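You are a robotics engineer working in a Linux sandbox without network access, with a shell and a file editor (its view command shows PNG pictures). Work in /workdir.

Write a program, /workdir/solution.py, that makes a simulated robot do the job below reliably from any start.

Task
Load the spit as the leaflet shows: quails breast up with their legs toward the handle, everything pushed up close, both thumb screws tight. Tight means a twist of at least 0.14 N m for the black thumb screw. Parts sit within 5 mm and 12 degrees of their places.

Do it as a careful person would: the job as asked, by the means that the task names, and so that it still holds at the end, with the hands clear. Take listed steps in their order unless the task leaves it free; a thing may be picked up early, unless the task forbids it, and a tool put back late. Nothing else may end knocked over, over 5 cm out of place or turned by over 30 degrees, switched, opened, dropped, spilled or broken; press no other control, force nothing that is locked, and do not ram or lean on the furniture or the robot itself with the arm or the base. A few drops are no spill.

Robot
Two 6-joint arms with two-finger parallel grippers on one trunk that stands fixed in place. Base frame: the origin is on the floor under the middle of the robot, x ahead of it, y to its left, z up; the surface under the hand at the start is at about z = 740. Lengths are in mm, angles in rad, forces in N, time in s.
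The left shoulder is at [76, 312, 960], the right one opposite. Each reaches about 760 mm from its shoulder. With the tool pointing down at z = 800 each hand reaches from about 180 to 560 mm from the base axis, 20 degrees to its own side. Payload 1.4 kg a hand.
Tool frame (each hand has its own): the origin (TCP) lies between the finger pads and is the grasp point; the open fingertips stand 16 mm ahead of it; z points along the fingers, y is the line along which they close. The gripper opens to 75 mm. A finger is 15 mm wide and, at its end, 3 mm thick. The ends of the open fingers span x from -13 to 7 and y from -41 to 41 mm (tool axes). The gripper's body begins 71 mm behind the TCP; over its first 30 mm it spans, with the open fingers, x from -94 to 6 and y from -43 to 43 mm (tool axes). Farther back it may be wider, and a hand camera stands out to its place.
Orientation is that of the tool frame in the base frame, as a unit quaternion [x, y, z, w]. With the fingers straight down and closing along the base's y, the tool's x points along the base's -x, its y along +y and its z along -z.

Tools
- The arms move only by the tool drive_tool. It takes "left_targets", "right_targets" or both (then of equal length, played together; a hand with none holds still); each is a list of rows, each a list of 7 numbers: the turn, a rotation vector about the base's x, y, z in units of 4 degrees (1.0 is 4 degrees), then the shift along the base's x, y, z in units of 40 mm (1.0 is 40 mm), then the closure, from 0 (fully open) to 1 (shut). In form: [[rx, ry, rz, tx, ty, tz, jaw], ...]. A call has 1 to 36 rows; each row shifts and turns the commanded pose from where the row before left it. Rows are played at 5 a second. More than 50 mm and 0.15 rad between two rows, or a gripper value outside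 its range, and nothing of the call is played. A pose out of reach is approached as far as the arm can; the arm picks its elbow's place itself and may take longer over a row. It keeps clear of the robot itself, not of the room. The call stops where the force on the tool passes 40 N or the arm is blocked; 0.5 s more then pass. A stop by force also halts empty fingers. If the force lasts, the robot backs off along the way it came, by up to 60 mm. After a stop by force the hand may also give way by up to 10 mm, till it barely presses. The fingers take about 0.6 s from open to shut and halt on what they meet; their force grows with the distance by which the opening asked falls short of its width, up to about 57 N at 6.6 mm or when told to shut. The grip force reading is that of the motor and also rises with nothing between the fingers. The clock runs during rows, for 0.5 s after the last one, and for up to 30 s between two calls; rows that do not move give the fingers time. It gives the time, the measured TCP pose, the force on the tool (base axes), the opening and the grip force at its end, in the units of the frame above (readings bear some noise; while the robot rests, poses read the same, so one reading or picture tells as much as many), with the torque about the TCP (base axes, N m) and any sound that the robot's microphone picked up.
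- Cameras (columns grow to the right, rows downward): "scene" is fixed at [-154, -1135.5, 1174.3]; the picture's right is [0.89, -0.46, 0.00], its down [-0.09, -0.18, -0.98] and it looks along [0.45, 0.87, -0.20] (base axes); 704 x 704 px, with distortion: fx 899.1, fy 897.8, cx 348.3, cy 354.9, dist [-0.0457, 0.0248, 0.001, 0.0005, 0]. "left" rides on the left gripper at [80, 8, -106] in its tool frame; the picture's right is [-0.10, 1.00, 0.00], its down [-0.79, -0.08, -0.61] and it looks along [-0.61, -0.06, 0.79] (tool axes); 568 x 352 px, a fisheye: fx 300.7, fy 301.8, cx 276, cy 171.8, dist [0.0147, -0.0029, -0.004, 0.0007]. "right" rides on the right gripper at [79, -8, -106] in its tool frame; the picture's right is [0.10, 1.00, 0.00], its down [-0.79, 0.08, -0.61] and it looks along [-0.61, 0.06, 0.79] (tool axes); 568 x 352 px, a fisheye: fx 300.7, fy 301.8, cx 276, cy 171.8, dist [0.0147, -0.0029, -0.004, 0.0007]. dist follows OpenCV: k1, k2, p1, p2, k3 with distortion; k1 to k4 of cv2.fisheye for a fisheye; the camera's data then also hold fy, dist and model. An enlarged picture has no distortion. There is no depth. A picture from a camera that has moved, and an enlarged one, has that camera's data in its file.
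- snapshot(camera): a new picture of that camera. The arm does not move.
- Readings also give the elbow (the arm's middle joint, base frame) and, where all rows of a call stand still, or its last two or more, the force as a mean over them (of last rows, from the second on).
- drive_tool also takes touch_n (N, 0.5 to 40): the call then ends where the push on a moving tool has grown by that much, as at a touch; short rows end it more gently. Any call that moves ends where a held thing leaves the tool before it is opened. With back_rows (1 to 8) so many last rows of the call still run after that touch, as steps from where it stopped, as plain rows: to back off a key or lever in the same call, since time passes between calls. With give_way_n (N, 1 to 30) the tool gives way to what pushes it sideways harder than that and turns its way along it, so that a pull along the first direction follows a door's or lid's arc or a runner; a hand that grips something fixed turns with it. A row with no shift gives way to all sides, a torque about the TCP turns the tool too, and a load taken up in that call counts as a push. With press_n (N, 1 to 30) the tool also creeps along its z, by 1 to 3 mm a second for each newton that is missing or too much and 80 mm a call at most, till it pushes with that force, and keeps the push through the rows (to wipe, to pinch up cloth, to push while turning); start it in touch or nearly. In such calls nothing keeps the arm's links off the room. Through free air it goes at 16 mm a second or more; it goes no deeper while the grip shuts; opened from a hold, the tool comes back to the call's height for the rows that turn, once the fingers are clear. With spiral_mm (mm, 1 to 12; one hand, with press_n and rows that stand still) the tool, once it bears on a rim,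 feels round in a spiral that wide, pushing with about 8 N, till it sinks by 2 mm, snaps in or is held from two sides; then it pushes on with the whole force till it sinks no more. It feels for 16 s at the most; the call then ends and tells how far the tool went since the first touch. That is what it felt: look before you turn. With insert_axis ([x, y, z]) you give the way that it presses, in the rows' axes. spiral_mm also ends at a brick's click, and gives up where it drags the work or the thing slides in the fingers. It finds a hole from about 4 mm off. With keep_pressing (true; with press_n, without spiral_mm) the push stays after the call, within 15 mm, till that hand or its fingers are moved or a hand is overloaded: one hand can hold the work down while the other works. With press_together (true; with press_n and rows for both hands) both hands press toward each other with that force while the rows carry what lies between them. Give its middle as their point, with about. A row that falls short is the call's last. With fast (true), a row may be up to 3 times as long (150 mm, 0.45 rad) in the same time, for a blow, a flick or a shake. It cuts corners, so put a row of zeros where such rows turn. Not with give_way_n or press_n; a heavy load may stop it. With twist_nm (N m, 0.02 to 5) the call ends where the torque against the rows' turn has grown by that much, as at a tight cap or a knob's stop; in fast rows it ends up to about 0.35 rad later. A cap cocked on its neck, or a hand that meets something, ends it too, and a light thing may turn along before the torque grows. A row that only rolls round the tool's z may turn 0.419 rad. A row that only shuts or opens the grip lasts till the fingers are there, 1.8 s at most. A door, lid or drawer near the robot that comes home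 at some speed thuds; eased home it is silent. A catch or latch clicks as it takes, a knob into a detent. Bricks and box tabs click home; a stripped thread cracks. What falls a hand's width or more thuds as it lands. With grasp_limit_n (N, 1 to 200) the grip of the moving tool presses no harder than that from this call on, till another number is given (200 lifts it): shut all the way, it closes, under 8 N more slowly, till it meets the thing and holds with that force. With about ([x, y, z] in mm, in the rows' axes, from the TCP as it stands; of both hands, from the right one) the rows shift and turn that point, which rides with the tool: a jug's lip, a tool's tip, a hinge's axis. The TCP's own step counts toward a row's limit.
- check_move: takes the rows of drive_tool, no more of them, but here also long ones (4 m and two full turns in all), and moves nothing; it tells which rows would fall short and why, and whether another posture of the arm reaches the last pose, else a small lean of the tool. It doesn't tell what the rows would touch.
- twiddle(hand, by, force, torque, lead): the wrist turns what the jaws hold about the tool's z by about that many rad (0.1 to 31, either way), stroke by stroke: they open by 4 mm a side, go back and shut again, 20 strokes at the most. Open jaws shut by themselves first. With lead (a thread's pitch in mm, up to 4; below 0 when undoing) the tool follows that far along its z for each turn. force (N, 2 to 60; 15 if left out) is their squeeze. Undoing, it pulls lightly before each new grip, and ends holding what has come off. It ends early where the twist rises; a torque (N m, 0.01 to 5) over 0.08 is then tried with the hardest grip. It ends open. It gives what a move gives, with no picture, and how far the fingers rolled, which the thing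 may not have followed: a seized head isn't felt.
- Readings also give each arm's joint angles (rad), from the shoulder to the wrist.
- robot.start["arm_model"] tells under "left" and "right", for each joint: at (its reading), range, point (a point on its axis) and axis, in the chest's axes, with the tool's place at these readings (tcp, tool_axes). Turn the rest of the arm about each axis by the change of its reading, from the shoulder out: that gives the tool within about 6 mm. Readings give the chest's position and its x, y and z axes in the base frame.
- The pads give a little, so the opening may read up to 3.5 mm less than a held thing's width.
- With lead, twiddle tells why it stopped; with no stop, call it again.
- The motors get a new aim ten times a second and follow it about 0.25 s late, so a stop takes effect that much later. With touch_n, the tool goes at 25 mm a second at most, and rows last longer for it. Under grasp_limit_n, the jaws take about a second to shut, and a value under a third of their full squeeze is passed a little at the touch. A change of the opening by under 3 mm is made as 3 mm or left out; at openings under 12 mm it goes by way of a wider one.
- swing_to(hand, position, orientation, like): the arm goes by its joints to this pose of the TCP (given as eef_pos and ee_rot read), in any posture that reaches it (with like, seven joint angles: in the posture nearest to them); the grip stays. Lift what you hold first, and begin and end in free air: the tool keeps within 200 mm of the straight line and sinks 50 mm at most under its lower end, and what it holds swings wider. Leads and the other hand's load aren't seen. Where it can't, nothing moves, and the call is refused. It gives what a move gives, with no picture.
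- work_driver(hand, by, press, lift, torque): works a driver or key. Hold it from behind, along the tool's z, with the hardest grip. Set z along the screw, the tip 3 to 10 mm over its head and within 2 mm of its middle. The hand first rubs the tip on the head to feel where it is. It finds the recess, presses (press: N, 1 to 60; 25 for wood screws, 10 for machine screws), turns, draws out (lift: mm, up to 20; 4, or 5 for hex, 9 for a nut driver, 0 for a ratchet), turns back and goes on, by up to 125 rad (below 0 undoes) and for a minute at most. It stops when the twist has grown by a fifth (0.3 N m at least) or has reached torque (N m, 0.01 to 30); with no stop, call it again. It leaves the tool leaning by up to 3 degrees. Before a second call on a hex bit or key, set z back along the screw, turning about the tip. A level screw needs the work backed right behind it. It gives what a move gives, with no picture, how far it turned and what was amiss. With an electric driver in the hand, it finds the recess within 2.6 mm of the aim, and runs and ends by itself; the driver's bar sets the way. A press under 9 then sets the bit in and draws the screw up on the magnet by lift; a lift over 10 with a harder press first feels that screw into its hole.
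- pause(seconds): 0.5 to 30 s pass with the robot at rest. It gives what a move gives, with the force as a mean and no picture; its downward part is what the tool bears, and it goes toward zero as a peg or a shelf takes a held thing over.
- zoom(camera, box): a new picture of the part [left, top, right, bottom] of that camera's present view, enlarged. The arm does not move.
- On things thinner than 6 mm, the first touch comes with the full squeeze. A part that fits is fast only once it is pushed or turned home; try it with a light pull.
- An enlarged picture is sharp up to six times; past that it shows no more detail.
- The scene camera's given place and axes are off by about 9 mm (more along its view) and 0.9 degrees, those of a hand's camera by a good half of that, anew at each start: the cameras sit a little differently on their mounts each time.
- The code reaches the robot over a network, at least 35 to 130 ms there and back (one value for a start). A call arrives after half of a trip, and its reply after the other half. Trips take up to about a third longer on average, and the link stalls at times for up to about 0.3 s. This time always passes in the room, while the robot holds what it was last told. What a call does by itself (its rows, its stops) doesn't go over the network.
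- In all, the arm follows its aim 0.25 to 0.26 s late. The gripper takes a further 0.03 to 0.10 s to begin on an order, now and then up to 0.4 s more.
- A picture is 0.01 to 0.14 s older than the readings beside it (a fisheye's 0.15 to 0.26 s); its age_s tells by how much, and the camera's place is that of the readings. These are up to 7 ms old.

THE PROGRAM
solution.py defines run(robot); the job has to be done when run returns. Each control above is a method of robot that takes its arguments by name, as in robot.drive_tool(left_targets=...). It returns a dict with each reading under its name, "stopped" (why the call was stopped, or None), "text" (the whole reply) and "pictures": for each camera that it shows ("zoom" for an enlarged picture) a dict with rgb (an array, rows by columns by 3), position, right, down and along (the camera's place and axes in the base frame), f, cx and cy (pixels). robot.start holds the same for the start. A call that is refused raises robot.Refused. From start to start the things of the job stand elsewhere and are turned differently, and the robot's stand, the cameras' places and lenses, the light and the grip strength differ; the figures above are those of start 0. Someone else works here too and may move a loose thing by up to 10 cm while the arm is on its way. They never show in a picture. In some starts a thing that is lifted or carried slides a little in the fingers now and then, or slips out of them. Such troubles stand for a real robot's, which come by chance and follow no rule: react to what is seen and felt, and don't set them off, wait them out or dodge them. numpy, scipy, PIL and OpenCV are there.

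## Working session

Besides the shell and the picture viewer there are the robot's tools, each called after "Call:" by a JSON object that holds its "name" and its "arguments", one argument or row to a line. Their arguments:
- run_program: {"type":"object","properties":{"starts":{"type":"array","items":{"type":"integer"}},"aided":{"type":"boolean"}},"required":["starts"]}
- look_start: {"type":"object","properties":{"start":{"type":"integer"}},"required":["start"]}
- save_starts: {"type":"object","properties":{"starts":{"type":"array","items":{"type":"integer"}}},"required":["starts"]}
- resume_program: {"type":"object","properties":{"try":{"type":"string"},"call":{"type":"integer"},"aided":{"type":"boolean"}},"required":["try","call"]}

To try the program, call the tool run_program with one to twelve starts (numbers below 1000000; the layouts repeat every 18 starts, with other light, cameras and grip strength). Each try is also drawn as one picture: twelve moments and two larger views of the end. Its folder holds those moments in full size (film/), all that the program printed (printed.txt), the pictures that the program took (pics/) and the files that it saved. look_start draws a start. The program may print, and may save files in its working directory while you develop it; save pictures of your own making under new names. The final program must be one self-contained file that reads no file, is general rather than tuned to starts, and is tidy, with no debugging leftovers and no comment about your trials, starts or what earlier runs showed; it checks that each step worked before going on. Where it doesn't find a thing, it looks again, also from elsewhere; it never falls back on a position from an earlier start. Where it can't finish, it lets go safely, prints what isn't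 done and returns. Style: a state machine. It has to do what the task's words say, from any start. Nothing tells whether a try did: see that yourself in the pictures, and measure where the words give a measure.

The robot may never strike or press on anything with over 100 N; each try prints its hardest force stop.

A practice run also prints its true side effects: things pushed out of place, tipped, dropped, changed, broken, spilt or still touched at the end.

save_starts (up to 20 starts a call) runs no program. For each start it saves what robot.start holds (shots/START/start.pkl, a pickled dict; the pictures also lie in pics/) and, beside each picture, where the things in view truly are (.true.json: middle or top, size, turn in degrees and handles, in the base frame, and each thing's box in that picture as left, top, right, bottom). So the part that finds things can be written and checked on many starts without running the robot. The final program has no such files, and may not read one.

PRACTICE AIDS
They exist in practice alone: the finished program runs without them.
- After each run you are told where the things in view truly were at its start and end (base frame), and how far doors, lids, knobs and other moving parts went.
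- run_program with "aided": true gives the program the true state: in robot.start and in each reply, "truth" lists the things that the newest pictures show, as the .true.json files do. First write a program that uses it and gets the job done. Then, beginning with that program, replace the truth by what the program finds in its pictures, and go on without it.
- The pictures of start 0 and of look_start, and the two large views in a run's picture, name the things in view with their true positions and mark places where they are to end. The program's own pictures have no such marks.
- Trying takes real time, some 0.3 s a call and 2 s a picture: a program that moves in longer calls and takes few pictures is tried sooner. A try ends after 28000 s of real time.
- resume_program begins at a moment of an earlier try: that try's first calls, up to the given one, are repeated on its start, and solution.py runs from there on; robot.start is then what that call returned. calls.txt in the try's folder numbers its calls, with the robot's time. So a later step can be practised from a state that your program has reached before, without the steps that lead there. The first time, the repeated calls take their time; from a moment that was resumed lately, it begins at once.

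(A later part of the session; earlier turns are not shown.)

Call:
{"name": "run_program", "arguments": {
  "starts": [6,10,11,14,1,2,12,13,17,27],
  "aided": true
}}

```text
start 6: the program ran to its end; ended at 3070 s after 1834 calls; force stops 0; side effects: none; picture: runs/048_start6/film.png
truly, at the start (base frame, mm): brass spit bearing middle [408.0, 223.0, 755.0], turned 90.0 degrees; end fork middle [564.0, 405.0, 756.0], turned 86.0 degrees; raw quail middle [299.0, -89.0, 771.0], turned -83.0 degrees; double fork middle [468.0, -19.0, 751.0], turned -84.0 degrees; raw quail middle [305.0, -215.0, 771.0], turned -92.0 degrees; double fork middle [321.0, 102.0, 751.0], turned 150.0 degrees; raw quail middle [313.0, -340.0, 771.0], turned -84.0 degrees; end fork middle [330.0, 250.0, 756.0], turned 172.0 degrees; wooden spit handle middle [430.0, -166.0, 753.0], turned 81.0 degrees; black thumb screw middle [466.0, 73.0, 749.0], turned -4.0 degrees; black thumb screw middle [391.0, 414.0, 753.0], turned -47.0 degrees; steel quail tray middle [306.0, -214.0, 747.0], turned -87.0 degrees; thumb screw holder middle [290.0, 365.0, 749.0], turned -90.0 degrees; leaflet middle [663.0, -35.0, 873.0], turned -102.0 degrees
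truly, at the end (base frame, mm): brass spit bearing middle [490.0, 278.0, 819.0], turned -90.0 degrees; end fork middle [491.0, -61.0, 824.0], turned 86.0 degrees; raw quail middle [491.0, -20.0, 824.0], turned -90.0 degrees; double fork middle [490.0, 34.0, 819.0], turned -90.0 degrees; raw quail middle [489.0, 88.0, 824.0], turned -90.0 degrees; double fork middle [490.0, 142.0, 819.0], turned 90.0 degrees; raw quail middle [489.0, 196.0, 824.0], turned -90.0 degrees; end fork middle [489.0, 237.0, 824.0], turned -93.0 degrees; wooden spit handle middle [489.0, -141.0, 819.0], turned -90.0 degrees; black thumb screw middle [490.0, 254.0, 852.0], turned 148.0 degrees; black thumb screw middle [490.0, -79.0, 852.0], turned 86.0 degrees; thumb screw holder middle [290.0, 365.0, 749.0], turned -90.0 degrees; steel quail tray middle [306.0, -214.0, 747.0], turned -87.0 degrees
Trouble in state mount: the quail does not go onto the rod
loaded 9 screws 2

start 10: the program ran to its end; ended at 3365 s after 2006 calls; force stops 0; side effects: none; picture: runs/048_start10/film.png
truly, at the start (base frame, mm): brass spit bearing middle [330.0, 211.0, 755.0], turned 144.0 degrees; end fork middle [598.0, 135.0, 756.0], turned -168.0 degrees; raw quail middle [384.0, -134.0, 771.0], turned -88.0 degrees; double fork middle [636.0, 327.0, 751.0], turned -69.0 degrees; raw quail middle [380.0, -260.0, 771.0], turned -97.0 degrees; double fork middle [592.0, -192.0, 751.0], turned -60.0 degrees; raw quail middle [376.0, -386.0, 771.0], turned -89.0 degrees; end fork middle [437.0, 176.0, 756.0], turned 129.0 degrees; wooden spit handle middle [476.0, 68.0, 753.0], turned 89.0 degrees; black thumb screw middle [580.0, 213.0, 753.0], turned 116.0 degrees; black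 thumb screw middle [368.0, 100.0, 749.0], turned -112.0 degrees; thumb screw holder middle [340.0, 315.0, 749.0], turned -90.0 degrees; steel quail tray middle [380.0, -259.0, 747.0], turned -92.0 degrees
truly, at the end (base frame, mm): brass spit bearing middle [541.0, 228.0, 819.0], turned 90.0 degrees; end fork middle [541.0, -111.0, 824.0], turned 86.0 degrees; raw quail middle [539.0, 38.0, 824.0], turned -94.0 degrees; double fork middle [540.0, -16.0, 819.0], turned -88.0 degrees; raw quail middle [539.0, 146.0, 824.0], turned -90.0 degrees; double fork middle [540.0, 92.0, 819.0], turned -90.0 degrees; raw quail middle [541.0, -70.0, 824.0], turned -88.0 degrees; end fork middle [539.0, 187.0, 824.0], turned -92.0 degrees; wooden spit handle middle [540.0, -191.0, 819.0], turned -90.0 degrees; black thumb screw middle [540.0, 204.0, 852.0], turned 149.0 degrees; black thumb screw middle [540.0, -129.0, 852.0], turned -114.0 degrees; thumb screw holder middle [340.0, 315.0, 749.0], turned -90.0 degrees; steel quail tray middle [380.0, -259.0, 747.0], turned -92.0 degrees
Trouble in state mount: the quail does not sit in the fingers as it should
loaded 9 screws 2

start 11: the program ran to its end; ended at 3156 s after 1875 calls; force stops 0; side effects: none; picture: runs/048_start11/film.png
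truly, at the start (base frame, mm): brass spit bearing middle [441.0, 413.0, 755.0], turned -8.0 degrees; end fork middle [434.0, 40.0, 756.0], turned -154.0 degrees; raw quail middle [383.0, -126.0, 771.0], turned -83.0 degrees; double fork middle [631.0, 108.0, 751.0], turned -79.0 degrees; raw quail middle [388.0, -252.0, 771.0], turned -92.0 degrees; double fork middle [552.0, 243.0, 751.0], turned -135.0 degrees; raw quail middle [395.0, -378.0, 771.0], turned -84.0 degrees; end fork middle [617.0, 490.0, 756.0], turned -10.0 degrees; wooden spit handle middle [499.0, -347.0, 753.0], turned 94.0 degrees; black thumb screw middle [408.0, 179.0, 749.0], turned 35.0 degrees; black thumb screw middle [338.0, 79.0, 753.0], turned 39.0 degrees; thumb screw holder middle [340.0, 365.0, 749.0], turned -90.0 degrees; steel quail tray middle [389.0, -251.0, 747.0], turned -87.0 degrees
truly, at the end (base frame, mm): brass spit bearing middle [540.0, 278.0, 819.0], turned -90.0 degrees; end fork middle [539.0, 237.0, 824.0], turned -93.0 degrees; raw quail middle [541.0, -20.0, 824.0], turned -89.0 degrees; double fork middle [540.0, 34.0, 819.0], turned -90.0 degrees; raw quail middle [540.0, 88.0, 824.0], turned -91.0 degrees; double fork middle [540.0, 142.0, 819.0], turned 90.0 degrees; raw quail middle [539.0, 196.0, 824.0], turned -90.0 degrees; end fork middle [541.0, -61.0, 824.0], turned 87.0 degrees; wooden spit handle middle [540.0, -142.0, 819.0], turned -90.0 degrees; black thumb screw middle [540.0, 254.0, 852.0], turned 145.0 degrees; black thumb screw middle [540.0, -79.0, 852.0], turned -141.0 degrees; thumb screw holder middle [340.0, 365.0, 749.0], turned -90.0 degrees; steel quail tray middle [389.0, -251.0, 747.0], turned -87.0 degrees
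Trouble in state fetch: the fingers do not get round the bearing
loaded 9 screws 2

start 14: the program ran to its end; ended at 5108 s after 3407 calls; force stops 0; side effects: none; picture: runs/048_start14/film.png
truly, at the start (base frame, mm): brass spit bearing middle [490.0, 141.0, 755.0], turned 12.0 degrees; end fork middle [505.0, 480.0, 756.0], turned 143.0 degrees; raw quail middle [418.0, -193.0, 771.0], turned -68.0 degrees; double fork middle [400.0, 87.0, 751.0], turned -53.0 degrees; raw quail middle [455.0, -313.0, 771.0], turned -77.0 degrees; double fork middle [635.0, 104.0, 751.0], turned -159.0 degrees; raw quail middle [494.0, -433.0, 771.0], turned -69.0 degrees; end fork middle [623.0, 27.0, 756.0], turned 118.0 degrees; wooden spit handle middle [696.0, -381.0, 753.0], turned 57.0 degrees; black thumb screw middle [384.0, 417.0, 753.0], turned -171.0 degrees; black thumb screw middle [498.0, 193.0, 753.0], turned 154.0 degrees; thumb screw holder middle [390.0, 315.0, 749.0], turned -90.0 degrees; steel quail tray middle [455.0, -312.0, 747.0], turned -72.0 degrees
truly, at the end (base frame, mm): brass spit bearing middle [590.0, 228.0, 819.0], turned -90.0 degrees; end fork middle [591.0, -110.0, 824.0], turned 88.0 degrees; raw quail middle [590.0, 147.0, 824.0], turned -90.0 degrees; double fork middle [590.0, -15.0, 819.0], turned -90.0 degrees; raw quail middle [590.0, -69.0, 824.0], turned -92.0 degrees; raw quail middle [589.0, 39.0, 824.0], turned -90.0 degrees; end fork middle [590.0, 187.0, 824.0], turned -90.0 degrees; wooden spit handle middle [399.0, -512.0, 753.0], turned -60.0 degrees; black thumb screw middle [384.0, 417.0, 753.0], turned -171.0 degrees; black thumb screw middle [498.0, 193.0, 753.0], turned 154.0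 degrees; steel quail tray middle [455.0, -312.0, 747.0], turned -72.0 degrees; thumb screw holder middle [390.0, 315.0, 749.0], turned -90.0 degrees
Trouble in state fetch: the quail does not sit in the fingers as it should
Trouble in state fetch: the fingers did not get hold of the handle
Trouble in state mount: the handle does not go onto the rod
Trouble in state fetch: the handle does not come to lie within reach
Trouble in state fetch: the handle does not come to lie within reach
Trouble in state fetch: the handle does not come to lie within reach
Trouble in state fetch: the handle does not come to lie within reach
Trouble in state fetch: the handle does not come to lie within reach
Trouble in state fetch: the handle does not come to lie within reach
Trouble in state fetch: the handle does not come to lie within reach
Trouble in state fetch: the handle does not come to lie within reach
Trouble in state fetch: the handle has slipped out of the right hand
Trouble in state fetch: the handle does not come to lie within reach
cut off
loaded 8 screws 0

start 1: the program ran to its end; ended at 4423 s after 2448 calls; force stops 0; side effects: none; picture: runs/048_start1/film.png
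truly, at the start (base frame, mm): brass spit bearing middle [350.0, 442.0, 755.0], turned 164.0 degrees; end fork middle [316.0, 356.0, 756.0], turned 84.0 degrees; raw quail middle [355.0, -137.0, 771.0], turned -89.0 degrees; double fork middle [453.0, 172.0, 751.0], turned -38.0 degrees; raw quail middle [347.0, -263.0, 771.0], turned -98.0 degrees; double fork middle [385.0, 35.0, 751.0], turned 143.0 degrees; raw quail middle [340.0, -388.0, 771.0], turned -90.0 degrees; end fork middle [412.0, 361.0, 756.0], turned 145.0 degrees; wooden spit handle middle [591.0, -343.0, 753.0], turned 131.0 degrees; black thumb screw middle [276.0, 205.0, 757.0], turned -157.0 degrees; black thumb screw middle [255.0, -1.0, 749.0], turned -138.0 degrees; steel quail tray middle [347.0, -262.0, 747.0], turned -93.0 degrees; thumb screw holder middle [312.0, 189.0, 749.0], turned -98.0 degrees
truly, at the end (base frame, mm): brass spit bearing middle [490.0, 228.0, 819.0], turned 90.0 degrees; end fork middle [490.0, 187.0, 824.0], turned -90.0 degrees; raw quail middle [491.0, 39.0, 824.0], turned -92.0 degrees; double fork middle [490.0, -15.0, 819.0], turned 88.0 degrees; raw quail middle [491.0, 147.0, 824.0], turned -90.0 degrees; double fork middle [490.0, 93.0, 819.0], turned 90.0 degrees; raw quail middle [584.0, -145.0, 770.0], turned -24.0 degrees; end fork middle [279.0, 11.0, 754.0], turned -103.0 degrees; wooden spit handle middle [591.0, -343.0, 753.0], turned 131.0 degrees; black thumb screw middle [276.0, 205.0, 757.0], turned -157.0 degrees; black thumb screw middle [255.0, -1.0, 749.0], turned -138.0 degrees; steel quail tray middle [347.0, -262.0, 747.0], turned -93.0 degrees; leaflet middle [779.0, 39.0, 873.0], turned -92.0 degrees; thumb screw holder middle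 [312.0, 189.0, 749.0], turned -98.0 degrees
Trouble in state mount: the end fork has slipped out of the right hand
Trouble in state mount: the quail has slipped out of the right hand
Trouble in state clear: the quail has slipped out of the right hand
Trouble in state clear: the quail is not where it was put
Trouble in state mount: the quail has slipped out of the right hand
Trouble in state fetch: the quail is not where it was put
Trouble in state search: the quail is not on the rod
Trouble in state search: the quail is not on the rod
Trouble in state search: the quail is not on the rod
Trouble in state search: the quail is not on the rod
Trouble in state search: the quail is not on the rod
Trouble in state search: the quail is not on the rod
Trouble in state search: the quail is not on the rod
cut off
loaded 6 screws 0

start 2: the program ran to its end; ended at 3485 s after 2052 calls; force stops 0; side effects: none; picture: runs/048_start2/film.png
truly, at the start (base frame, mm): brass spit bearing middle [452.0, 380.0, 755.0], turned 149.0 degrees; end fork middle [557.0, 70.0, 756.0], turned -85.0 degrees; raw quail middle [389.0, -39.0, 771.0], turned -85.0 degrees; double fork middle [542.0, 157.0, 751.0], turned 26.0 degrees; raw quail middle [390.0, -165.0, 771.0], turned -94.0 degrees; double fork middle [525.0, -54.0, 751.0], turned -31.0 degrees; raw quail middle [392.0, -291.0, 771.0], turned -86.0 degrees; end fork middle [693.0, 451.0, 756.0], turned 79.0 degrees; wooden spit handle middle [592.0, -299.0, 753.0], turned -84.0 degrees; black thumb screw middle [358.0, 119.0, 753.0], turned 114.0 degrees; black thumb screw middle [491.0, 222.0, 749.0], turned -22.0 degrees; thumb screw holder middle [390.0, 365.0, 749.0], turned -90.0 degrees;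 steel quail tray middle [390.0, -164.0, 747.0], turned -89.0 degrees
truly, at the end (base frame, mm): end fork middle [589.0, 237.0, 824.0], turned -92.0 degrees; raw quail middle [590.0, 88.0, 824.0], turned -91.0 degrees; double fork middle [591.0, 34.0, 819.0], turned -89.0 degrees; raw quail middle [591.0, -20.0, 824.0], turned -89.0 degrees; double fork middle [589.0, 142.0, 819.0], turned -91.0 degrees; raw quail middle [589.0, 196.0, 824.0], turned -91.0 degrees; end fork middle [591.0, -61.0, 824.0], turned 86.0 degrees; wooden spit handle middle [589.0, -141.0, 819.0], turned -90.0 degrees; black thumb screw middle [590.0, 254.0, 852.0], turned -149.0 degrees; black thumb screw middle [590.0, -78.0, 852.0], turned -124.0 degrees; thumb screw holder middle [390.0, 365.0, 749.0], turned -90.0 degrees
Trouble in state fetch: the end fork is not where it was put
Trouble in state turn_screw: the fingers do not get round the knob
Trouble in state close_up: the fingers do not get round the knob
loaded 9 screws 2

start 12: the program ran to its end; ended at 3874 s after 2276 calls; force stops 0; side effects: none; picture: runs/048_start12/film.png
truly, at the start (base frame, mm): brass spit bearing middle [506.0, 151.0, 755.0], turned 102.0 degrees; end fork middle [508.0, 498.0, 756.0], turned -66.0 degrees; raw quail middle [455.0, -22.0, 771.0], turned -88.0 degrees; double fork middle [519.0, 404.0, 751.0], turned 70.0 degrees; raw quail middle [450.0, -148.0, 771.0], turned -97.0 degrees; double fork middle [609.0, 7.0, 751.0], turned 75.0 degrees; raw quail middle [447.0, -274.0, 771.0], turned -89.0 degrees; end fork middle [513.0, 284.0, 756.0], turned -137.0 degrees; wooden spit handle middle [599.0, -263.0, 753.0], turned -115.0 degrees; black thumb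 screw middle [430.0, 486.0, 753.0], turned -51.0 degrees; black thumb screw middle [470.0, 108.0, 749.0], turned -64.0 degrees; thumb screw holder middle [440.0, 415.0, 749.0], turned -90.0 degrees
truly, at the end (base frame, mm): brass spit bearing middle [641.0, 328.0, 819.0], turned 90.0 degrees; end fork middle [641.0, -11.0, 824.0], turned 87.0 degrees; raw quail middle [642.0, 30.0, 824.0], turned -91.0 degrees; double fork middle [641.0, 84.0, 819.0], turned -90.0 degrees; raw quail middle [639.0, 138.0, 824.0], turned -90.0 degrees; double fork middle [640.0, 192.0, 819.0], turned 90.0 degrees; raw quail middle [639.0, 246.0, 824.0], turned -90.0 degrees; end fork middle [639.0, 287.0, 824.0], turned -92.0 degrees; wooden spit handle middle [640.0, -90.0, 819.0], turned -90.0 degrees; black thumb screw middle [640.0, -28.0, 852.0], turned 159.0 degrees; black thumb screw middle [640.0, 304.0, 852.0], turned 84.0 degrees; thumb screw holder middle [440.0, 415.0, 749.0], turned -90.0 degrees
Trouble in state fetch: the end fork has slipped out of the left hand
Trouble in state turn_screw: the fingers do not get round the knob
loaded 9 screws 2

start 13: the program ran to its end; ended at 4396 s after 2641 calls; force stops 0; side effects: none; picture: runs/048_start13/film.png
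truly, at the start (base frame, mm): brass spit bearing middle [421.0, 322.0, 755.0], turned 66.0 degrees; end fork middle [570.0, 466.0, 756.0], turned 5.0 degrees; raw quail middle [449.0, 18.0, 771.0], turned -85.0 degrees; double fork middle [471.0, 243.0, 751.0], turned -90.0 degrees; raw quail middle [450.0, -108.0, 771.0], turned -94.0 degrees; double fork middle [625.0, 145.0, 751.0], turned 59.0 degrees; raw quail middle [452.0, -234.0, 771.0], turned -86.0 degrees; end fork middle [417.0, 509.0, 756.0], turned -174.0 degrees; wooden spit handle middle [429.0, -375.0, 753.0], turned -20.0 degrees; black thumb screw middle [322.0, 503.0, 753.0], turned -58.0 degrees; black thumb screw middle [383.0, 213.0, 753.0], turned 180.0 degrees; thumb screw holder middle [390.0, 415.0, 749.0], turned -90.0 degrees; steel quail tray middle [450.0, -107.0, 747.0], turned -89.0 degrees
truly, at the end (base frame, mm): brass spit bearing middle [591.0, 328.0, 819.0], turned 90.0 degrees; end fork middle [591.0, -32.0, 824.0], turned 90.0 degrees; raw quail middle [592.0, 30.0, 824.0], turned -91.0 degrees; double fork middle [590.0, 192.0, 819.0], turned -90.0 degrees; raw quail middle [589.0, 246.0, 824.0], turned -90.0 degrees; double fork middle [590.0, 84.0, 819.0], turned 90.0 degrees; raw quail middle [590.0, 138.0, 824.0], turned -90.0 degrees; end fork middle [589.0, 287.0, 824.0], turned -92.0 degrees; wooden spit handle middle [590.0, -112.0, 818.0], turned -90.0 degrees; black thumb screw middle [591.0, -49.0, 852.0], turned -12.0 degrees; black thumb screw middle [590.0, 305.0, 852.0], turned -151.0 degrees; thumb screw holder middle [390.0, 415.0, 749.0], turned -90.0 degrees; leaflet middle [879.0, 206.0, 873.0], turned -89.0 degrees
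Trouble in state search: not found: double fork
Trouble in state fetch: the end fork has slipped out of the left hand
Trouble in state turn_screw: the fingers do not get round the knob
Trouble in state turn_screw: the screw is not all the way in
Trouble in state fetch: the screw is not where it was put
Trouble in state turn_screw: the fingers do not get round the knob
Trouble in state fetch: the screw is not where it was
Trouble in state fetch: no hand gets at the screw
Trouble in state fetch: no hand gets at the screw
Trouble in state fetch: no hand gets at the screw
Trouble in state fetch: the left hand finds no place to look from
Trouble in state recover: the left hand finds no place to look from
Trouble in state recover: the left hand finds no place to look from
cut off
loaded 9 screws 1

start 17: the program ran to its end; ended at 3610 s after 2132 calls; force stops 0; side effects: none; picture: runs/048_start17/film.png
truly, at the start (base frame, mm): brass spit bearing middle [509.0, 253.0, 755.0], turned -152.0 degrees; end fork middle [592.0, 327.0, 756.0], turned 14.0 degrees; raw quail middle [426.0, -194.0, 771.0], turned -80.0 degrees; double fork middle [673.0, 79.0, 751.0], turned 180.0 degrees; raw quail middle [438.0, -319.0, 771.0], turned -89.0 degrees; double fork middle [428.0, 58.0, 751.0], turned 31.0 degrees; raw quail middle [452.0, -444.0, 771.0], turned -81.0 degrees; end fork middle [619.0, -15.0, 756.0], turned -43.0 degrees; wooden spit handle middle [634.0, -146.0, 753.0], turned 101.0 degrees; black thumb screw middle [421.0, 379.0, 753.0], turned 164.0 degrees; black thumb screw middle [404.0, 270.0, 769.0], turned 130.0 degrees; steel quail tray middle [438.0, -318.0, 747.0], turned -84.0 degrees; thumb screw holder middle [407.0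, 242.0, 749.0], turned -83.0 degrees
truly, at the end (base frame, mm): brass spit bearing middle [403.0, -61.0, 755.0], turned 180.0 degrees; end fork middle [687.0, 359.0, 756.0], turned 15.0 degrees; raw quail middle [426.0, -194.0, 771.0], turned -80.0 degrees; double fork middle [673.0, 79.0, 751.0], turned 180.0 degrees; raw quail middle [438.0, -319.0, 771.0], turned -89.0 degrees; double fork middle [428.0, 58.0, 751.0], turned 31.0 degrees; raw quail middle [452.0, -444.0, 771.0], turned -81.0 degrees; end fork middle [532.0, -16.0, 756.0], turned -43.0 degrees; wooden spit handle middle [634.0, -146.0, 753.0], turned 101.0 degrees; black thumb screw middle [421.0, 379.0, 753.0], turned 164.0 degrees; black thumb screw middle [404.0, 270.0, 769.0], turned 130.0 degrees; steel quail tray middle [438.0, -318.0, 747.0], turned -84.0 degrees; thumb screw holder middle [407.0, 242.0, 749.0], turned -83.0 degrees
Trouble in state clear: the screw is not where it was
Trouble in state clear: no hand gets at the screw
Trouble in state search: not found: screw
Trouble in state search: not found: screw
Trouble in state search: not found: screw
Trouble in state search: not found: screw
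Trouble in state search: not found: screw
Trouble in state search: not found: screw
Trouble in state clear: the screw is not where it was
Trouble in state search: not found: screw
Trouble in state search: not found: screw
Trouble in state search: not found: screw
Trouble in state search: not found: screw
Giving up: too many tries to recover
Not done: bearing, end fork, quail, double fork, quail, double fork, quail, end fork, handle, thumb screw, thumb screw
loaded 0 screws 0

start 27: the program ran to its end; ended at 3421 s after 1847 calls; force stops 0; side effects: none; picture: runs/048_start27/film.png
truly, at the start (base frame, mm): brass spit bearing middle [363.0, 66.0, 755.0], turned 87.0 degrees; end fork middle [503.0, -184.0, 756.0], turned -62.0 degrees; raw quail middle [363.0, -244.0, 771.0], turned -87.0 degrees; double fork middle [493.0, 97.0, 751.0], turned -68.0 degrees; raw quail middle [360.0, -370.0, 771.0], turned -96.0 degrees; double fork middle [583.0, 13.0, 751.0], turned -133.0 degrees; raw quail middle [358.0, -496.0, 771.0], turned -88.0 degrees; end fork middle [415.0, -23.0, 756.0], turned -160.0 degrees; wooden spit handle middle [626.0, -556.0, 753.0], turned 158.0 degrees; black thumb screw middle [427.0, 239.0, 749.0], turned -107.0 degrees; black thumb screw middle [499.0, 191.0, 762.0], turned -64.0 degrees; thumb screw holder middle [340.0, 215.0, 749.0], turned -90.0 degrees; steel quail tray middle [361.0, -369.0, 747.0], turned -91.0 degrees
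truly, at the end (base frame, mm): brass spit bearing middle [541.0, 128.0, 819.0], turned 90.0 degrees; end fork middle [541.0, -211.0, 824.0], turned 86.0 degrees; raw quail middle [541.0, -170.0, 824.0], turned -90.0 degrees; double fork middle [540.0, -116.0, 819.0], turned -90.0 degrees; raw quail middle [540.0, -62.0, 824.0], turned -90.0 degrees; double fork middle [540.0, -8.0, 819.0], turned 90.0 degrees; raw quail middle [539.0, 46.0, 824.0], turned -90.0 degrees; end fork middle [539.0, 87.0, 824.0], turned -93.0 degrees; wooden spit handle middle [540.0, -291.0, 819.0], turned -90.0 degrees; black thumb screw middle [540.0, -228.0, 852.0], turned 177.0 degrees; black thumb screw middle [540.0, 104.0, 852.0], turned 167.0 degrees; steel quail tray middle [361.0, -369.0, 747.0], turned -91.0 degrees; thumb screw holder middle [340.0, 215.0, 749.0], turned -90.0 degrees
Trouble in state clear: the fingers did not get hold of the double fork
Trouble in state clear: the fingers did not get hold of the double fork
Trouble in state clear: the fingers did not get hold of the double fork
loaded 9 screws 2
```

```bash
cd /workdir; cat L LG mj.py; ls runs/048_start17 | head -30; wc -l runs/048_*/log.txt; cat exp_common.py
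```

```text
#!/bin/bash
grep -v "identify\|fit_at_spot\|take_stock" /workdir/runs/$1_start$2/log.txt | awk -v a=$3 -v b=$4 '$1>=a && $1<=b' | cut -c1-${5:-175}
#!/bin/bash
awk -v a=$3 -v b=$4 '$1>=a && $1<=b' /workdir/runs/$1_start$2/lag.txt | python3 -c "
import sys,numpy as np
f=lambda r:' '.join('%5.0f'%x for x in r*1e3)
print('call'.ljust(14),'wanted'.ljust(37),'moved'.ljust(37),'aim-motors')
for l in sys.stdin:
    w=l.split(); b,m,a,way,g,q,st=np.array(w[5:47],float).reshape(7,6)
    print(w[0],w[47][:8].ljust(8),f(g-q+m-b),'|',f(m-b),'|',f(a-m))
"
import cv2,sys,glob,numpy as np
ims=[]
for a in sys.argv[1:]:
    run,*calls=a.split(':')
    for c in calls:
        for f in sorted(glob.glob(f'/workdir/runs/{run}/f{int(c):04d}_*.jpg')):
            im=cv2.imread(f)
            for k in range(im.shape[1]//400):
                t=im[:,400*k:400*k+400].copy(); cv2.putText(t,f'{run[-3:]} {c}',(5,20),0,.6,(0,255,255),2); ims.append(t)
n=4; ims+=[ims[0]*0]*(-len(ims)%n)
cv2.imwrite('/workdir/v/a.png',np.vstack([np.hstack(ims[i:i+n]) for i in range(0,len(ims),n)]))
calls.txt
f0101_fit_at_spot.jpg
f0101_fit_at_spot_do.pkl
f0101_fit_at_spot_en.pkl
f0111_fit_at_spot_do.pkl
f0111_fit_at_spot_en.pkl
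f0120_fit_at_spot_do.pkl
f0120_fit_at_spot_en.pkl
f0130_fit_at_spot_do.pkl
f0130_fit_at_spot_en.pkl
f0140_fit_at_spot.jpg
f0140_fit_at_spot_do.pkl
f0140_fit_at_spot_en.pkl
f0150_fit_at_spot.jpg
f0150_fit_at_spot_do.pkl
f0150_fit_at_spot_en.pkl
f0160_fit_at_spot_do.pkl
f0160_fit_at_spot_en.pkl
f0170_fit_at_spot_do.pkl
f0170_fit_at_spot_en.pkl
f0179_fit_at_spot_do.pkl
f0179_fit_at_spot_en.pkl
f0189_fit_at_spot_do.pkl
f0189_fit_at_spot_en.pkl
f0201_fit_at_spot_do.pkl
f0201_fit_at_spot_en.pkl
f0211_fit_at_spot_do.pkl
f0211_fit_at_spot_en.pkl
f0221_gauge.jpg
f0231_gauge.jpg
   746 runs/048_start1/log.txt
   817 runs/048_start10/log.txt
   769 runs/048_start11/log.txt
   967 runs/048_start12/log.txt
   922 runs/048_start13/log.txt
  1216 runs/048_start14/log.txt
   291 runs/048_start17/log.txt
   814 runs/048_start2/log.txt
   717 runs/048_start27/log.txt
   744 runs/048_start6/log.txt
  8003 total

import pickle,time,os,sys,glob,traceback
np.set_printoptions(precision=1,suppress=True,linewidth=220,formatter={'float_kind':lambda x:'%.1f'%x})
def flat(p,yaw): return pose(turn([0,0,yaw]),p)
def show(T): return '%s x%s z%s'%(T[:3,3],np.round(T[:3,0]*57.3,1),np.round(T[:3,2]*57.3,1))
def dif(A,B):
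    d=difference(A,B); return 'r%s d%s'%(d[:3]*57.3,d[3:])
def overlay(v,items=()):
    im=v.rgb[...,::-1].copy()
    for shape,T in items:
        for a in edges_in_view(shape,T,v)[1]: cv2.circle(im,tuple(int(x) for x in a*8),8,(0,0,255),-1,cv2.LINE_AA,3)
    return im
def pic(name,v,items=()): cv2.imwrite(name+'.png',overlay(v,items))
def montage(ims,n=3,size=400,name='m.png'):
    m=[cv2.resize(cv2.imread(i) if isinstance(i,str) else i if isinstance(i,np.ndarray) else i.rgb[...,::-1],(size,size)) for i in ims]; m+=[m[0]*0]*(-len(m)%n)
    cv2.imwrite(name,np.vstack([np.hstack(m[i:i+n]) for i in range(0,len(m),n)]))
SPENT=collections.defaultdict(lambda:np.zeros(3)); LOG=[]; ROBOT=[None]
def log(*a):
    r=ROBOT[0]
    with open('log.txt','a') as f: print('%4d'%(r.calls if r else 0),*a,file=f)
class Proxy:
    def __init__(s,r,calls=0): s.r=r; s.calls=calls; s.start=r.start; s.Refused=r.Refused; s.last=s.read=r.start; s.truth=r.start.get('truth',[]); ROBOT[0]=s
    def __getattr__(s,n):
        f=getattr(s.r,n)
        def g(**k):
            s.calls+=1; t0=time.time(); before=s.last.get('time',0); s.last=f(**k); SPENT[n]+=np.array([1,time.time()-t0,s.last.get('time',before)-before])
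            if 'left_width' in s.last: s.read=s.last
            if s.last.get('truth'): s.truth=s.last['truth']
            odd={a:b for a,b in s.last.items() if (a=='stopped' and b) or 'reach' in a or 'sound' in a or 'hear' in a}
            if odd: log('!!',n,str(odd)[:250])
            return s.last
        return g
def save(path,obj):
    class P(pickle.Pickler):
        def persistent_id(s,o):
            if isinstance(o,Proxy): return 'robot'
            if isinstance(o,type) and globals().get(o.__name__) is o: return o.__name__
            if isinstance(o,Shape):
                for k,v in globals().items():
                    if v is o: return k
    with open(path,'wb') as f: P(f,2).dump(obj)
def load_state(path,robot=None):
    class U(pickle.Unpickler):
        def persistent_load(s,p): return robot if p=='robot' else globals()[p]
    return U(open(path,'rb')).load()
def key_of(r): return '%.1f_%d'%(r['time'],round(sum(r['left_joint angles'])*1e3+sum(r['right_joint angles'])*1e3))
def checkpoint(robot,name,state):
    r=robot.last if 'left_joint angles' in robot.last else robot.pause(seconds=.5)
    save('/workdir/state/%s.pkl'%key_of(r),(robot.calls,state)); log('CHECK',name,'call',robot.calls,'t',r['time'])
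def restore(robot):
    p=Proxy(robot)
    if robot.start['time']<1: return p,None
    path='/workdir/state/%s.pkl'%key_of(robot.start)
    if not os.path.exists(path):
        path=min(glob.glob('/workdir/state/*.pkl'),key=lambda f:abs(float(os.path.basename(f).split('_')[0])-robot.start['time'])+.1*abs(int(f[:-4].split('_')[1])-int(key_of(robot.start).split('_')[1]))); print('nearest',path,key_of(robot.start))
    p.calls,state=load_state(path,p); return p,state
TRUE_NAME={'bearing':'bearing','end fork':'end fork','double fork':'double','quail':'raw quail','handle':'handle','screw':'black'}
EEF={0:(248.3,483.6),1:(290.1,418.7),2:(265.7,457.6),3:(290.6,410.6),4:(247.5,479.0),5:(289.2,425.9),6:(303.5,134.8),7:(273.7,456.1),8:(298.5,155.8),9:(308.0,303.0),10:(272.8,440.9),11:(282.5,424.5),12:(270.3,446.4),13:(259.7,461.7),14:(293.0,410.8),15:(295.4,159.8),16:(275.2,447.1),17:(279.7,427.4)}
def which_start(robot): return next((k for k,p in EEF.items() if norm(np.subtract(robot.start['left_eef_pos'][:2],p))<.3),-1)
def true_of(name,P):
    c=[t for t in ROBOT[0].truth if TRUE_NAME.get(name,name) in t['name']]
    return min(c,key=lambda t:norm(np.array(t['centre'])-P)) if c else None
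def true_near(name,P):
    c=[t for t in ROBOT[0].truth if TRUE_NAME.get(name,name) in t['name']] if ROBOT[0] else []
    if not c: return ''
    t=min(c,key=lambda t:norm(np.array(t['centre'])-P)); return 'TRUE %s y%d t%d'%([int(x) for x in t['centre']],t['yaw'],t['tilt'])
def spy():
    G=globals()
    def wrap(owner,name,after):
        f=owner[name] if isinstance(owner,dict) else getattr(owner,name)
        def g(*a,**k):
            t0=time.time(); r=f(*a,**k); after(r,time.time()-t0,*a,**k); return r
        owner.__setitem__(name,g) if isinstance(owner,dict) else setattr(owner,name,g)
    def located(r,dt,name,guesses,shifts,views,spread):
        T,f=r; who=sys._getframe(2).f_code.co_name
        if who not in('fit_at_spot','take_stock') or (len(guesses)<9 and f>.35 and len(views)<4): log(' ',who,name,'%.2f'%f,T[:3,3],'y%.1f'%np.degrees(np.arctan2(T[1,0],T[0,0])),dif(inverse(guesses[len(guesses)//2*(who=='fit_at_spot')])@T,np.eye(4)),true_near(name,T[:3,3]))
        if len(views)>3: return
        thin=[copy.copy(v) for v in views]
        for v in thin: v.rgb=None; v.blind=np.packbits(v.blind)
        if hasattr(views[0],'call') and (who!='fit_at_spot' or len(guesses)<9): save('f%04d_%s_%s.pkl'%(ROBOT[0].calls,who,name[:2]),dict(name=name,guesses=guesses,shifts=shifts.astype(np.float32),views=thin,spread=spread,T=T,f=f,truth=true_near(name,T[:3,3])))
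        if who=='fit_at_spot' and (len(guesses)>9 or f<.4): return
        cv2.imwrite('f%04d_%s.jpg'%(ROBOT[0].calls,who),np.hstack([cv2.resize(overlay(v,[(kind_of(name).shape,T)]),(400,400)) for v in views[:3]]))
    wrap(G,'locate',located)
    def searched(r,dt,shape,guesses,shifts,views,*a,**k):
        if shape in(COLLAR,ROD_END):
            log('  gauge fit %.2f'%r[1]); cv2.imwrite('f%04d_gauge.jpg'%ROBOT[0].calls,np.hstack([cv2.resize(overlay(v,[(shape,r[0])]),(400,400)) for v in views[:3]]))
    wrap(G,'search',searched)
    wrap(G,'wrong_way_round',lambda r,dt,*a:log('  wrong way',r))
    wrap(Arm,'_view',lambda v,dt,*a:setattr(v,'call',ROBOT[0].calls))
    wrap(Arm,'slide',lambda r,dt,arm,start,d,dist,limit,*a,**k:log('  slide',arm.name,'%.1f/%.1f'%(r,dist),dif(arm.tool,shifted(start,r*d)),arm.width))
    wrap(Arm,'settle',lambda r,dt,arm,goal,tol=1,*a,**k:log('  settle miss %.1f'%r,dif(arm.tool,goal),sys._getframe(2).f_code.co_name) if r>1.5*tol else 0)
    wrap(Loader,'rod_error',lambda r,dt,*a:log('  rod_error',r))
    wrap(Loader,'sight',lambda r,dt,j,arm:log('  sight',show(j.on_rod(arm.held_pose)),'roll %.0f'%(57.3*j.roll(arm.held_pose))))
    wrap(Loader,'best_reach',lambda r,dt,j,thing,o,s,goal,*a:log('  best_reach',r[0].name,show(r[1].T),'from %.0f to %.0f goal %.0f'%(s,r[2],goal),'%.1fs'%dt))
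    wrap(G,'plan_transfer',lambda r,dt,*a:log('  transfer',r[0].arm.name,'c%.1f'%r[0].cost,show(r[0].grip.T),'to',show(r[1]),'%.1fs'%dt))
    wrap(Hands,'take',lambda r,dt,j,arm,thing,o,**k:log('  took',arm.name,thing.name,arm.width,show(o.T)))
    wrap(G,'best_mount',lambda r,dt,*a:log('  best_mount %.1f'%r[0],a[1].name,a[1].place) if sys._getframe(2).f_code.co_name in('fetch','clear') else 0)
    wrap(Finder,'identify',lambda r,dt,j,spot,names,vs:log('  identify',len(vs),spot[:2],len(names),'%.2f'%r[0],r[1].name,show(r[1].T),true_near(r[1].name,r[1].place)) if r[0]>.4 or len(vs)==3 else 0)
    wrap(Finder,'measure_rod',lambda r,dt,j:log('  rod',show(j.rod.T),j.length))
    wrap(Loader,'measure_on_rod',lambda r,dt,j,ts,*a:[log('  on rod',t.name,show(j.on_rod(t.T)),'roll %.0f'%(57.3*j.roll(t.T)),true_near(t.name,t.place)) for t in ts])
    wrap(Screwer,'measure_screw',lambda r,dt,j,t,f:log('  sunk %.1f'%r,show(t.T),show(f.T),true_near('screw',t.place)))
    wrap(Screwer,'best_swing',lambda r,dt,*a:log('  swing',r[0].name,show(r[1].T),r[2:],'%.1fs'%dt))
    wrap(Screwer,'best_azimuth',lambda r,dt,*a:log('  azimuth',r) if sys._getframe(2).f_code.co_name=='hover' else 0)
    wrap(Screwer,'find_boss',lambda r,dt,j,f,arm,vs,*a:log('  boss',r,'tip',apply(arm.held_pose,SCREW_REACH*EX),'tool',arm.tool[:3,3]))
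    wrap(Hands,'drag',lambda r,dt,j,arm,t,tool,sh:log('  dragged',t.name,arm.name,show(tool),sh,t.place))
    follow=Arm.follow
    def followed(arm,path,*a,**k):
        b=arm.tool; before=arm.motors; follow(arm,path,*a,**k)
        with open('lag.txt','a') as f: print(ROBOT[0].calls,arm.side,int(k.get('load') is not None or bool(a) or bool(arm.stopped)),int(arm.held is not None),len(path),*('%.4f'%x for x in np.r_[before,arm.motors,arm.aim,arm.way,path[-1],arm.q,arm.strain]),sys._getframe(1).f_code.co_name,sys._getframe(2).f_code.co_name,file=f)
        if 'twist_nm' in k: log('  stroke',dif(arm.tool,b),np.array(ROBOT[0].read[arm.name+'_torque'])*100,arm.width,arm.stopped)
    Arm.follow=followed
    let_go=Hands.let_go
    def letting(j,arm,spare):
        t=arm.held; up=t.name=='quail' and j.rod and j.on_spit(arm.held_pose)
        log('  let_go',t.name,show(j.on_rod(arm.held_pose)))
        if up and ROBOT[0].truth: ROBOT[0].snapshot(camera=arm.name); log('    before',true_near(t.name,arm.held_pose[:3,3]),'rod',j.rod.place,j.slot(j.station(arm.held_pose))[:3,3])
        let_go(j,arm,spare)
        if up and ROBOT[0].truth: ROBOT[0].snapshot(camera=arm.name); log('    after',true_near(t.name,t.place))
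    Hands.let_go=letting
    trouble=Trouble.__init__
    def troubled(e,*a):
        trouble(e,*a); log('TROUBLE',type(e).__name__,*a,[f.name for f in traceback.extract_stack()[-9:-1] if f.name not in('g','enter','run')])
    Trouble.__init__=troubled
View.__setstate__=lambda s,d:s.__dict__.update({k:v for k,v in d.items() if k not in('_slopes','maps')})
```

```bash
cd /workdir && cat src/j_scan.py
```

```text
# ---------------------------------------------------------------------------
# Finding things: a map of the table made from many wide views
# ---------------------------------------------------------------------------
class Map:
    """The table from above. tint: brightness, red against green and green against blue, all against the table's."""
    STEP, CORNER, SIZE = 2.0, np.array([180.0, -720.0]), (350, 720)

    def __init__(self, views, border=None):
        self.views = views
        self.places = self.CORNER + self.STEP * np.stack(np.indices(self.SIZE), -1)
        points = np.dstack([self.places, np.full(self.SIZE, TABLE + 8)])
        layers = np.full((*self.SIZE, 4, len(views)), 255, np.uint8)
        for k, view in enumerate(views):
            near = norm(points - view.eye) < 600
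            pixels = np.full((*self.SIZE, 2), -1.0)
            pixels[near] = view.project(points[near])
            edges = norm(view.slopes(1.0))
            edges = cv2.GaussianBlur(np.clip(edges - 2.5 * np.median(edges), 0, 0.08), (0, 0), 2.5)
            shown = view.shows(pixels)
            layers[shown, :, k] = sample(np.dstack([view.rgb, 2500 * edges]), pixels)[shown].round()
        layers.sort(kind="stable")
        count = (layers[..., 3:, :] < 255).sum(-1, keepdims=True)
        known = count[..., 0, 0] >= 2
        middle = np.take_along_axis(layers, np.maximum(count - 1, 0) // 2, -1)[..., 0].astype(np.float32)
        colour = np.log(middle[..., :3] + 25)
        central = known & (np.abs(self.places - (480, 0)) < (120, 500)).all(-1)
        colour -= np.median(colour[central if border is None else known], axis=0)
        self.tint = colour @ np.array([[1 / 3, 1, 0], [1 / 3, -1, 1], [1 / 3, 0, -1]]) * known[..., None]
        self.edges = np.minimum(middle[..., 3] / 100, 1) * known
        self.border = self.table_border(known) if border is None else border
        self.open = self.footprint([self.border[:, 0]], 12)
        self.edges *= cv2.erode(self.open, np.ones((25, 25), np.uint8), borderValue=0)

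    def table_border(self, known):
        plain = known & (self.edges < 0.2) & (self.tint[..., 1:].sum(-1) < 0.27) & (self.tint[..., 0] > -0.55)
        labels = cv2.connectedComponents(cv2.erode(plain.astype(np.uint8), np.ones((7, 7), np.uint8)))[1]
        return cv2.convexHull(self.places[labels == np.bincount(labels[labels > 0]).argmax()].astype(np.float32))

    def footprint(self, outlines, grow=0.0, corner=CORNER, size=SIZE, filled=True):
        mask = np.zeros(size, np.uint8)
        for outline in outlines:
            hull = cv2.convexHull(np.rint((outline[:, 1::-1] - corner[::-1]) / self.STEP).astype(np.int32))
            cv2.fillConvexPoly(mask, hull, int(filled))
            cv2.polylines(mask, [hull], True, 1, 1 + int(2 * grow / self.STEP))
        return mask.astype(np.float32)

    def likeness(self, tint, spread):
        """Where the map has about a tint, near edges."""
        return np.exp(-0.5 * norm((self.tint - tint) / spread) ** 2) * np.minimum(8 * cv2.blur(self.edges, (21, 21)), 1)

    def strike_out(self, thing):
        """Takes a thing out of the search; of one that parts may lie on, only its edge."""
        if thing.name == "leaflet":
            self.open *= 1 - self.footprint([apply(thing.T, [(-210, 0, 0), (210, 0, 0), (290, 400, 0), (-290, 400, 0)])], 10)
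        elif thing.name in ("stand", "holder", "tray"):
            self.edges *= 1 - self.footprint([apply(thing.T, thing.shape.pieces[0])], 9, filled=False)
        elif thing.low[2] < TABLE + 25:
            self.open *= 1 - self.footprint([apply(thing.T, piece) for piece in thing.shape.pieces], 8)

    def spots(self, score, pieces, yaws, contrast=1.0, least=0.1, apart=30):
        """Yields level poses at which the pieces cover much of a score and their surroundings little, best first."""
        half = int((max(norm(piece[:, :2]).max() for piece in pieces) + 14) / self.STEP)
        window = np.full(2, -half * self.STEP), (2 * half + 1,) * 2
        best, which = np.zeros(self.SIZE, np.float32), np.zeros(self.SIZE)
        for yaw in yaws:
            inner, outer = (self.footprint([piece @ turn(yaw * EZ).T for piece in pieces], grow, *window) for grow in (0, 12))
            kernel = inner / inner.sum() - contrast * (outer - inner) / (outer - inner).sum()
            response = cv2.filter2D(score.astype(np.float32), -1, kernel, borderType=cv2.BORDER_CONSTANT)
            best, which = np.maximum(best, response), np.where(response > best, yaw, which)
        while (best * self.open).max() > least:
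            peak = np.unravel_index((best * self.open).argmax(), self.SIZE)
            best[norm(self.places - self.places[peak]) < apart] = 0
            yield pose(turn(which[peak] * EZ), np.r_[self.places[peak], TABLE])

    def spots_of(self, name):
        """Yields the likely places of a part that has a colour of its own; without a name, of anything with edges."""
        if name in ("quail", "handle"):
            return self.spots(self.likeness(*TINTS[name]), kind_of(name).shape.pieces, HALF_CIRCLE[::5], 0.7, 0.12, 40)
        score, contrast = (self.likeness(*TINTS[name]), 0.7) if name else (self.edges * self.open, 0.4)
        return self.spots(score, upright(lathe([(0, 12)])), [0.0], contrast, 0.12, 22)

    def views_at(self, point, count):
        """The nearest views that show a point."""
        return sorted((view for view in self.views if view.shows(view.project(point[None]), 12)[0]),
                      key=lambda view: norm(view.eye - point))[:count]


TINTS = {"stand": ((-0.69, -0.21, 0.02), (0.25, 0.08, 0.08)), "holder": ((0, -0.43, -0.25), (0.3, 0.15, 0.12)),
         "bearing": ((-0.3, 0.16, 0.56), (0.35, 0.12, 0.2)), "handle": ((-0.34, 0.26, 0.21), (0.25, 0.09, 0.09)),
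         "quail": ((0.1, 0.1, 0.035), (0.2, 0.035, 0.04)), "screw": ((-0.9, 0, 0), (0.35, 0.09, 0.09))}
HALF_CIRCLE = np.arange(60) * np.pi / 60
TO_THE_RIGHT = np.arange(-12, 13) * 0.04 - np.pi / 2


def find_stand(chart):
    for spot in chart.spots(chart.likeness(*TINTS["stand"]), STAND.pieces[:1], TO_THE_RIGHT[9:16]):
        T, found = search(STAND, swung(shifted(spot, ROD_HEIGHT * EZ), EZ, np.arange(-3, 4) * 0.04), grid([30, 14, 16]),
                          chart.views_at(spot[:3, 3], 10), (0.02, 0.02, 0.05, 8, 8, 8), spans=(5, 4, 3, 2))
        if found > 0.35:
            return T
    raise Missing("the stand is not seen")


def find_furniture(chart, rod):
    """The leaflet, the holder and the tray, as far as they are in view."""
    brightness = cv2.blur(chart.tint[..., 0], (5, 15))
    brightening = np.clip((np.roll(brightness, -11, 0) - np.roll(brightness, 11, 0)) / 0.25, 0, 1) * chart.edges
    things = []
    for name, shape, height, score, pieces, yaws in (
            ("leaflet", LEAFLET, 0, brightening * (chart.places[..., 0] > rod.place[0] - 40),
             [block((-210, -1, 0), (210, 1, 0)).reshape(-1, 3)], TO_THE_RIGHT),
            ("holder", HOLDER, 9, chart.likeness(*TINTS["holder"]), HOLDER.pieces, HALF_CIRCLE),
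            ("tray", TRAY, 7, chart.edges, TRAY.pieces[1:], HALF_CIRCLE)):
        for spot in itertools.islice(chart.spots(score * chart.open, pieces, yaws, 0.2, 0.5), 1):
            T, _ = search(shape, swung(shifted(spot, height * EZ), EZ, (0, -0.025, 0.025)), grid([12, 12, 0]),
                          chart.views_at(spot[:3, 3], 14), (0.005, 0.005, 0.04, 8, 8, 1.5), 1, spans=(5, 4, 3, 2))
            things.append(Thing(name, shape, T))
            chart.strike_out(things[-1])
    return things


def levelling(points):
    """The move of the frame that brings points, which lie on the table, to the table's height."""
    middle = np.mean(points, 0)
    rows, heights = np.c_[np.ones(len(points)), (points - middle)[:, :2]], points[:, 2] - TABLE
    plane = np.array([np.median(heights), 0, 0])
    for scale in (6, 3, 2, 2):
        weighted = rows.T / (1 + ((heights - rows @ plane) / scale) ** 2) ** 2
        plane = np.linalg.solve(weighted @ rows + np.diag([0, 1, 1]) / 0.012 ** 2, weighted @ heights)
    return shifted(turned(np.eye(4), np.array([-plane[2], plane[1], 0]), middle), -plane[0] * EZ)


FORKS = ["end fork", "double fork"]
PARTS = collections.Counter({"quail": 3, "handle": 1, "bearing": 1, "screw": 2, "end fork": 2, "double fork": 2})


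class Finder(Hands):
    """Finding the spit and its parts."""

    def __init__(self, robot):
        super().__init__(robot)
        self.rod = self.length = None

    def move_frame(self, move, views=()):
        for view in views:
            view.T = move @ view.T
        for thing in self.world.things[1:]:
            thing.put(move @ thing.T)
        for arm in self.arms:
            arm.base = move @ arm.base

    def look_round(self):
        """Calibrates the arms and finds the stand; returns the views."""
        self.world, self.rod = World(), None
        for arm in self.arms:
            arm.regain_aim()
        shots = survey(self.arms)
        calibrate(self.arms, shots)
        views = [shot[3] for shot in shots]
        T = find_stand(Map(views))
        self.rod = Thing("rod", ROD, T)
        self.world.things += [Thing("stand", STAND, T), self.rod]
        self.move_frame(levelling(apply(T, [-ROD_HEIGHT * EZ])), views)
        return views

    def level(self):
        """Sets the frame level with the table that the parts lie on."""
        feet = [thing.place - (kind_of(thing.name).rests[0][2, 3] + 4 * (thing.name == "quail")) * EZ
                for thing in self.world.named(*PARTS)]
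        self.move_frame(levelling(np.array(feet + [self.rod.place - ROD_HEIGHT * EZ])))

    def look_again(self):
        """Looks over the whole table for the parts that are not where they were thought to be."""
        for arm in self.arms:
            self.use(arm, FULL_OPENING)
        for arm in self.arms:
            self.world.travel(arm, SURVEY_JOINTS[0])
        self.take_stock(self.chart_table([shot[3] for shot in survey(self.arms)]))

    def look_near(self, place):
        """Looks round a place for the parts that are not where they were thought to be."""
        arm, point, views = self.nearest_arm(place), np.r_[place[:2], TABLE + 15], []
        self.use(arm, FULL_OPENING)
        for _ in range(5):
            self.world.travel(arm, self.world.viewpoint(arm, point, (), [unit(point - view.eye) for view in views], 240))
            views.append(arm.snapshot())
        chart = self.chart(views, self.world.border)
        chart.open *= norm(chart.places - place[:2]) < 170
        self.take_stock(chart, trusting=True)

    def chart(self, views, border=None):
        tall = [thing for thing in self.world.things[1:] if thing.high[2] > TABLE + 75 and thing.name != "leaflet"]
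        for view in views:
            view.cover(tall, TABLE + 25)
        return Map(views, border)

    def chart_table(self, views):
        """Maps the whole table and places the furniture on it."""
        chart, world = self.chart(views), self.world
        world.border = chart.border
        world.things = [thing for thing in world.things if thing.name not in ("leaflet", "holder", "tray")]
        world.things += find_furniture(chart, self.rod)
        return chart

    def take_stock(self, chart, trusting=False):
        """Forgets the parts that have gone from their places, and finds those that are lacking.

        If trusting, a clear fit to the map's views will do for a part with a colour of its own.
        Any other find is checked from close by."""
        world, doubtful = self.world, []
        for thing in self.on_table():
            near = world.screen(chart.views_at(thing.place, 7), thing.place, 50, [thing])
            if len(near) > 3 and locate(thing.name, [thing.T], grid([4, 4, 0]), near, lying(thing.name))[1] < 0.28:
                world.things.remove(thing)
        for thing in world.things[1:]:
            chart.strike_out(thing)
        for name in ("quail", "handle", "bearing", "screw", None):
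            for spot in itertools.islice(chart.spots_of(name), PARTS[name] + 2 if name else 12):
                names = [lacking for lacking in self.lacking() if name in (lacking, None)]
                near = chart.views_at(spot[:3, 3], 7)
                if names and len(near) > 2:
                    found, thing = self.identify(spot[:3, 3], names, near)
                    if found > 0.45:
                        chart.strike_out(thing)
                    if trusting and name and found > 0.48 + 0.06 * (name == "screw"):
                        world.things.append(thing)
                    else:
                        doubtful.append((found + 0.1 * bool(name), thing.place if found > 0.4 else spot[:3, 3]))
        tried = []
        for _, place in sorted(doubtful, key=lambda entry: -entry[0]):
            place, names = np.r_[place[:2], TABLE], self.lacking()
            known = tried + [thing.place for thing in self.on_table()]
            if names and len(tried) < 3 + 2 * len(names) + len(known) * trusting and \
                    all(norm((place - other)[:2]) > 24 for other in known):
                tried.append(place)
                names = sorted(set(names + FORKS * any(name in FORKS for name in names)))
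                with contextlib.suppress(Trouble):
                    found, thing = self.identify(place, names, self.close_views(place + 16 * EZ, 150, 3))
                    if found > kind_of(thing.name).sure + 0.06 * (thing.name in FORKS):
                        world.things.append(thing)

    def on_table(self):
        return [thing for thing in self.world.named(*PARTS) if thing.low[2] < TABLE + 25]

    def lacking(self):
        return list(PARTS - collections.Counter(thing.name for thing in self.world.things))

    def identify(self, spot, names, views):
        """The named part that fits best near a spot and is not known yet, after the share of its edges found."""
        fits = []
        for name in names:
            found, T = fit_at_spot(name, spot, self.world.screen(views, spot, 70), name in self.upset)
            thing = Thing(name, kind_of(name).shape, T)
            new = all(norm(thing.place - other.place) > 15 for other in self.on_table())
            fits.append((found * (new and self.world.gap([thing], enough=1.0) > -8), thing))
        return max(fits, key=lambda entry: entry[0])

    def measure_rod(self):
        stand, = self.world.named("stand")
        ends = []
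        for arm, shape, s, size, reach in ((self.arms[0], COLLAR, 0, 110, [8, 8, 6]),
                                           (self.arms[1], ROD_END, ROD_LENGTH, 130, [26, 14, 8])):
            guess = self.rod.T @ pose(None, s * EX)
            for sure in (0.35, 0.32, 0.28):
                views = self.close_views(apply(guess, (-15 if s else 10, 0, 0)), size, 3, [self.rod], arm)
                T, found = search(shape, [guess], grid(reach), views, (0.02, 0.01, 0.03, 8, 8, 8))
                if found > sure:
                    break
            else:
                raise Trouble("the rod is not seen clearly")
            ends.append(T[:3, 3])
        along = unit(ends[1] - ends[0])
        self.length = norm(ends[1] - ends[0])
        self.rod.put(pose(axes_from(np.cross(EZ, along), np.cross(along, np.cross(EZ, along))), ends[0]))
        stand.put(self.rod.T)
```

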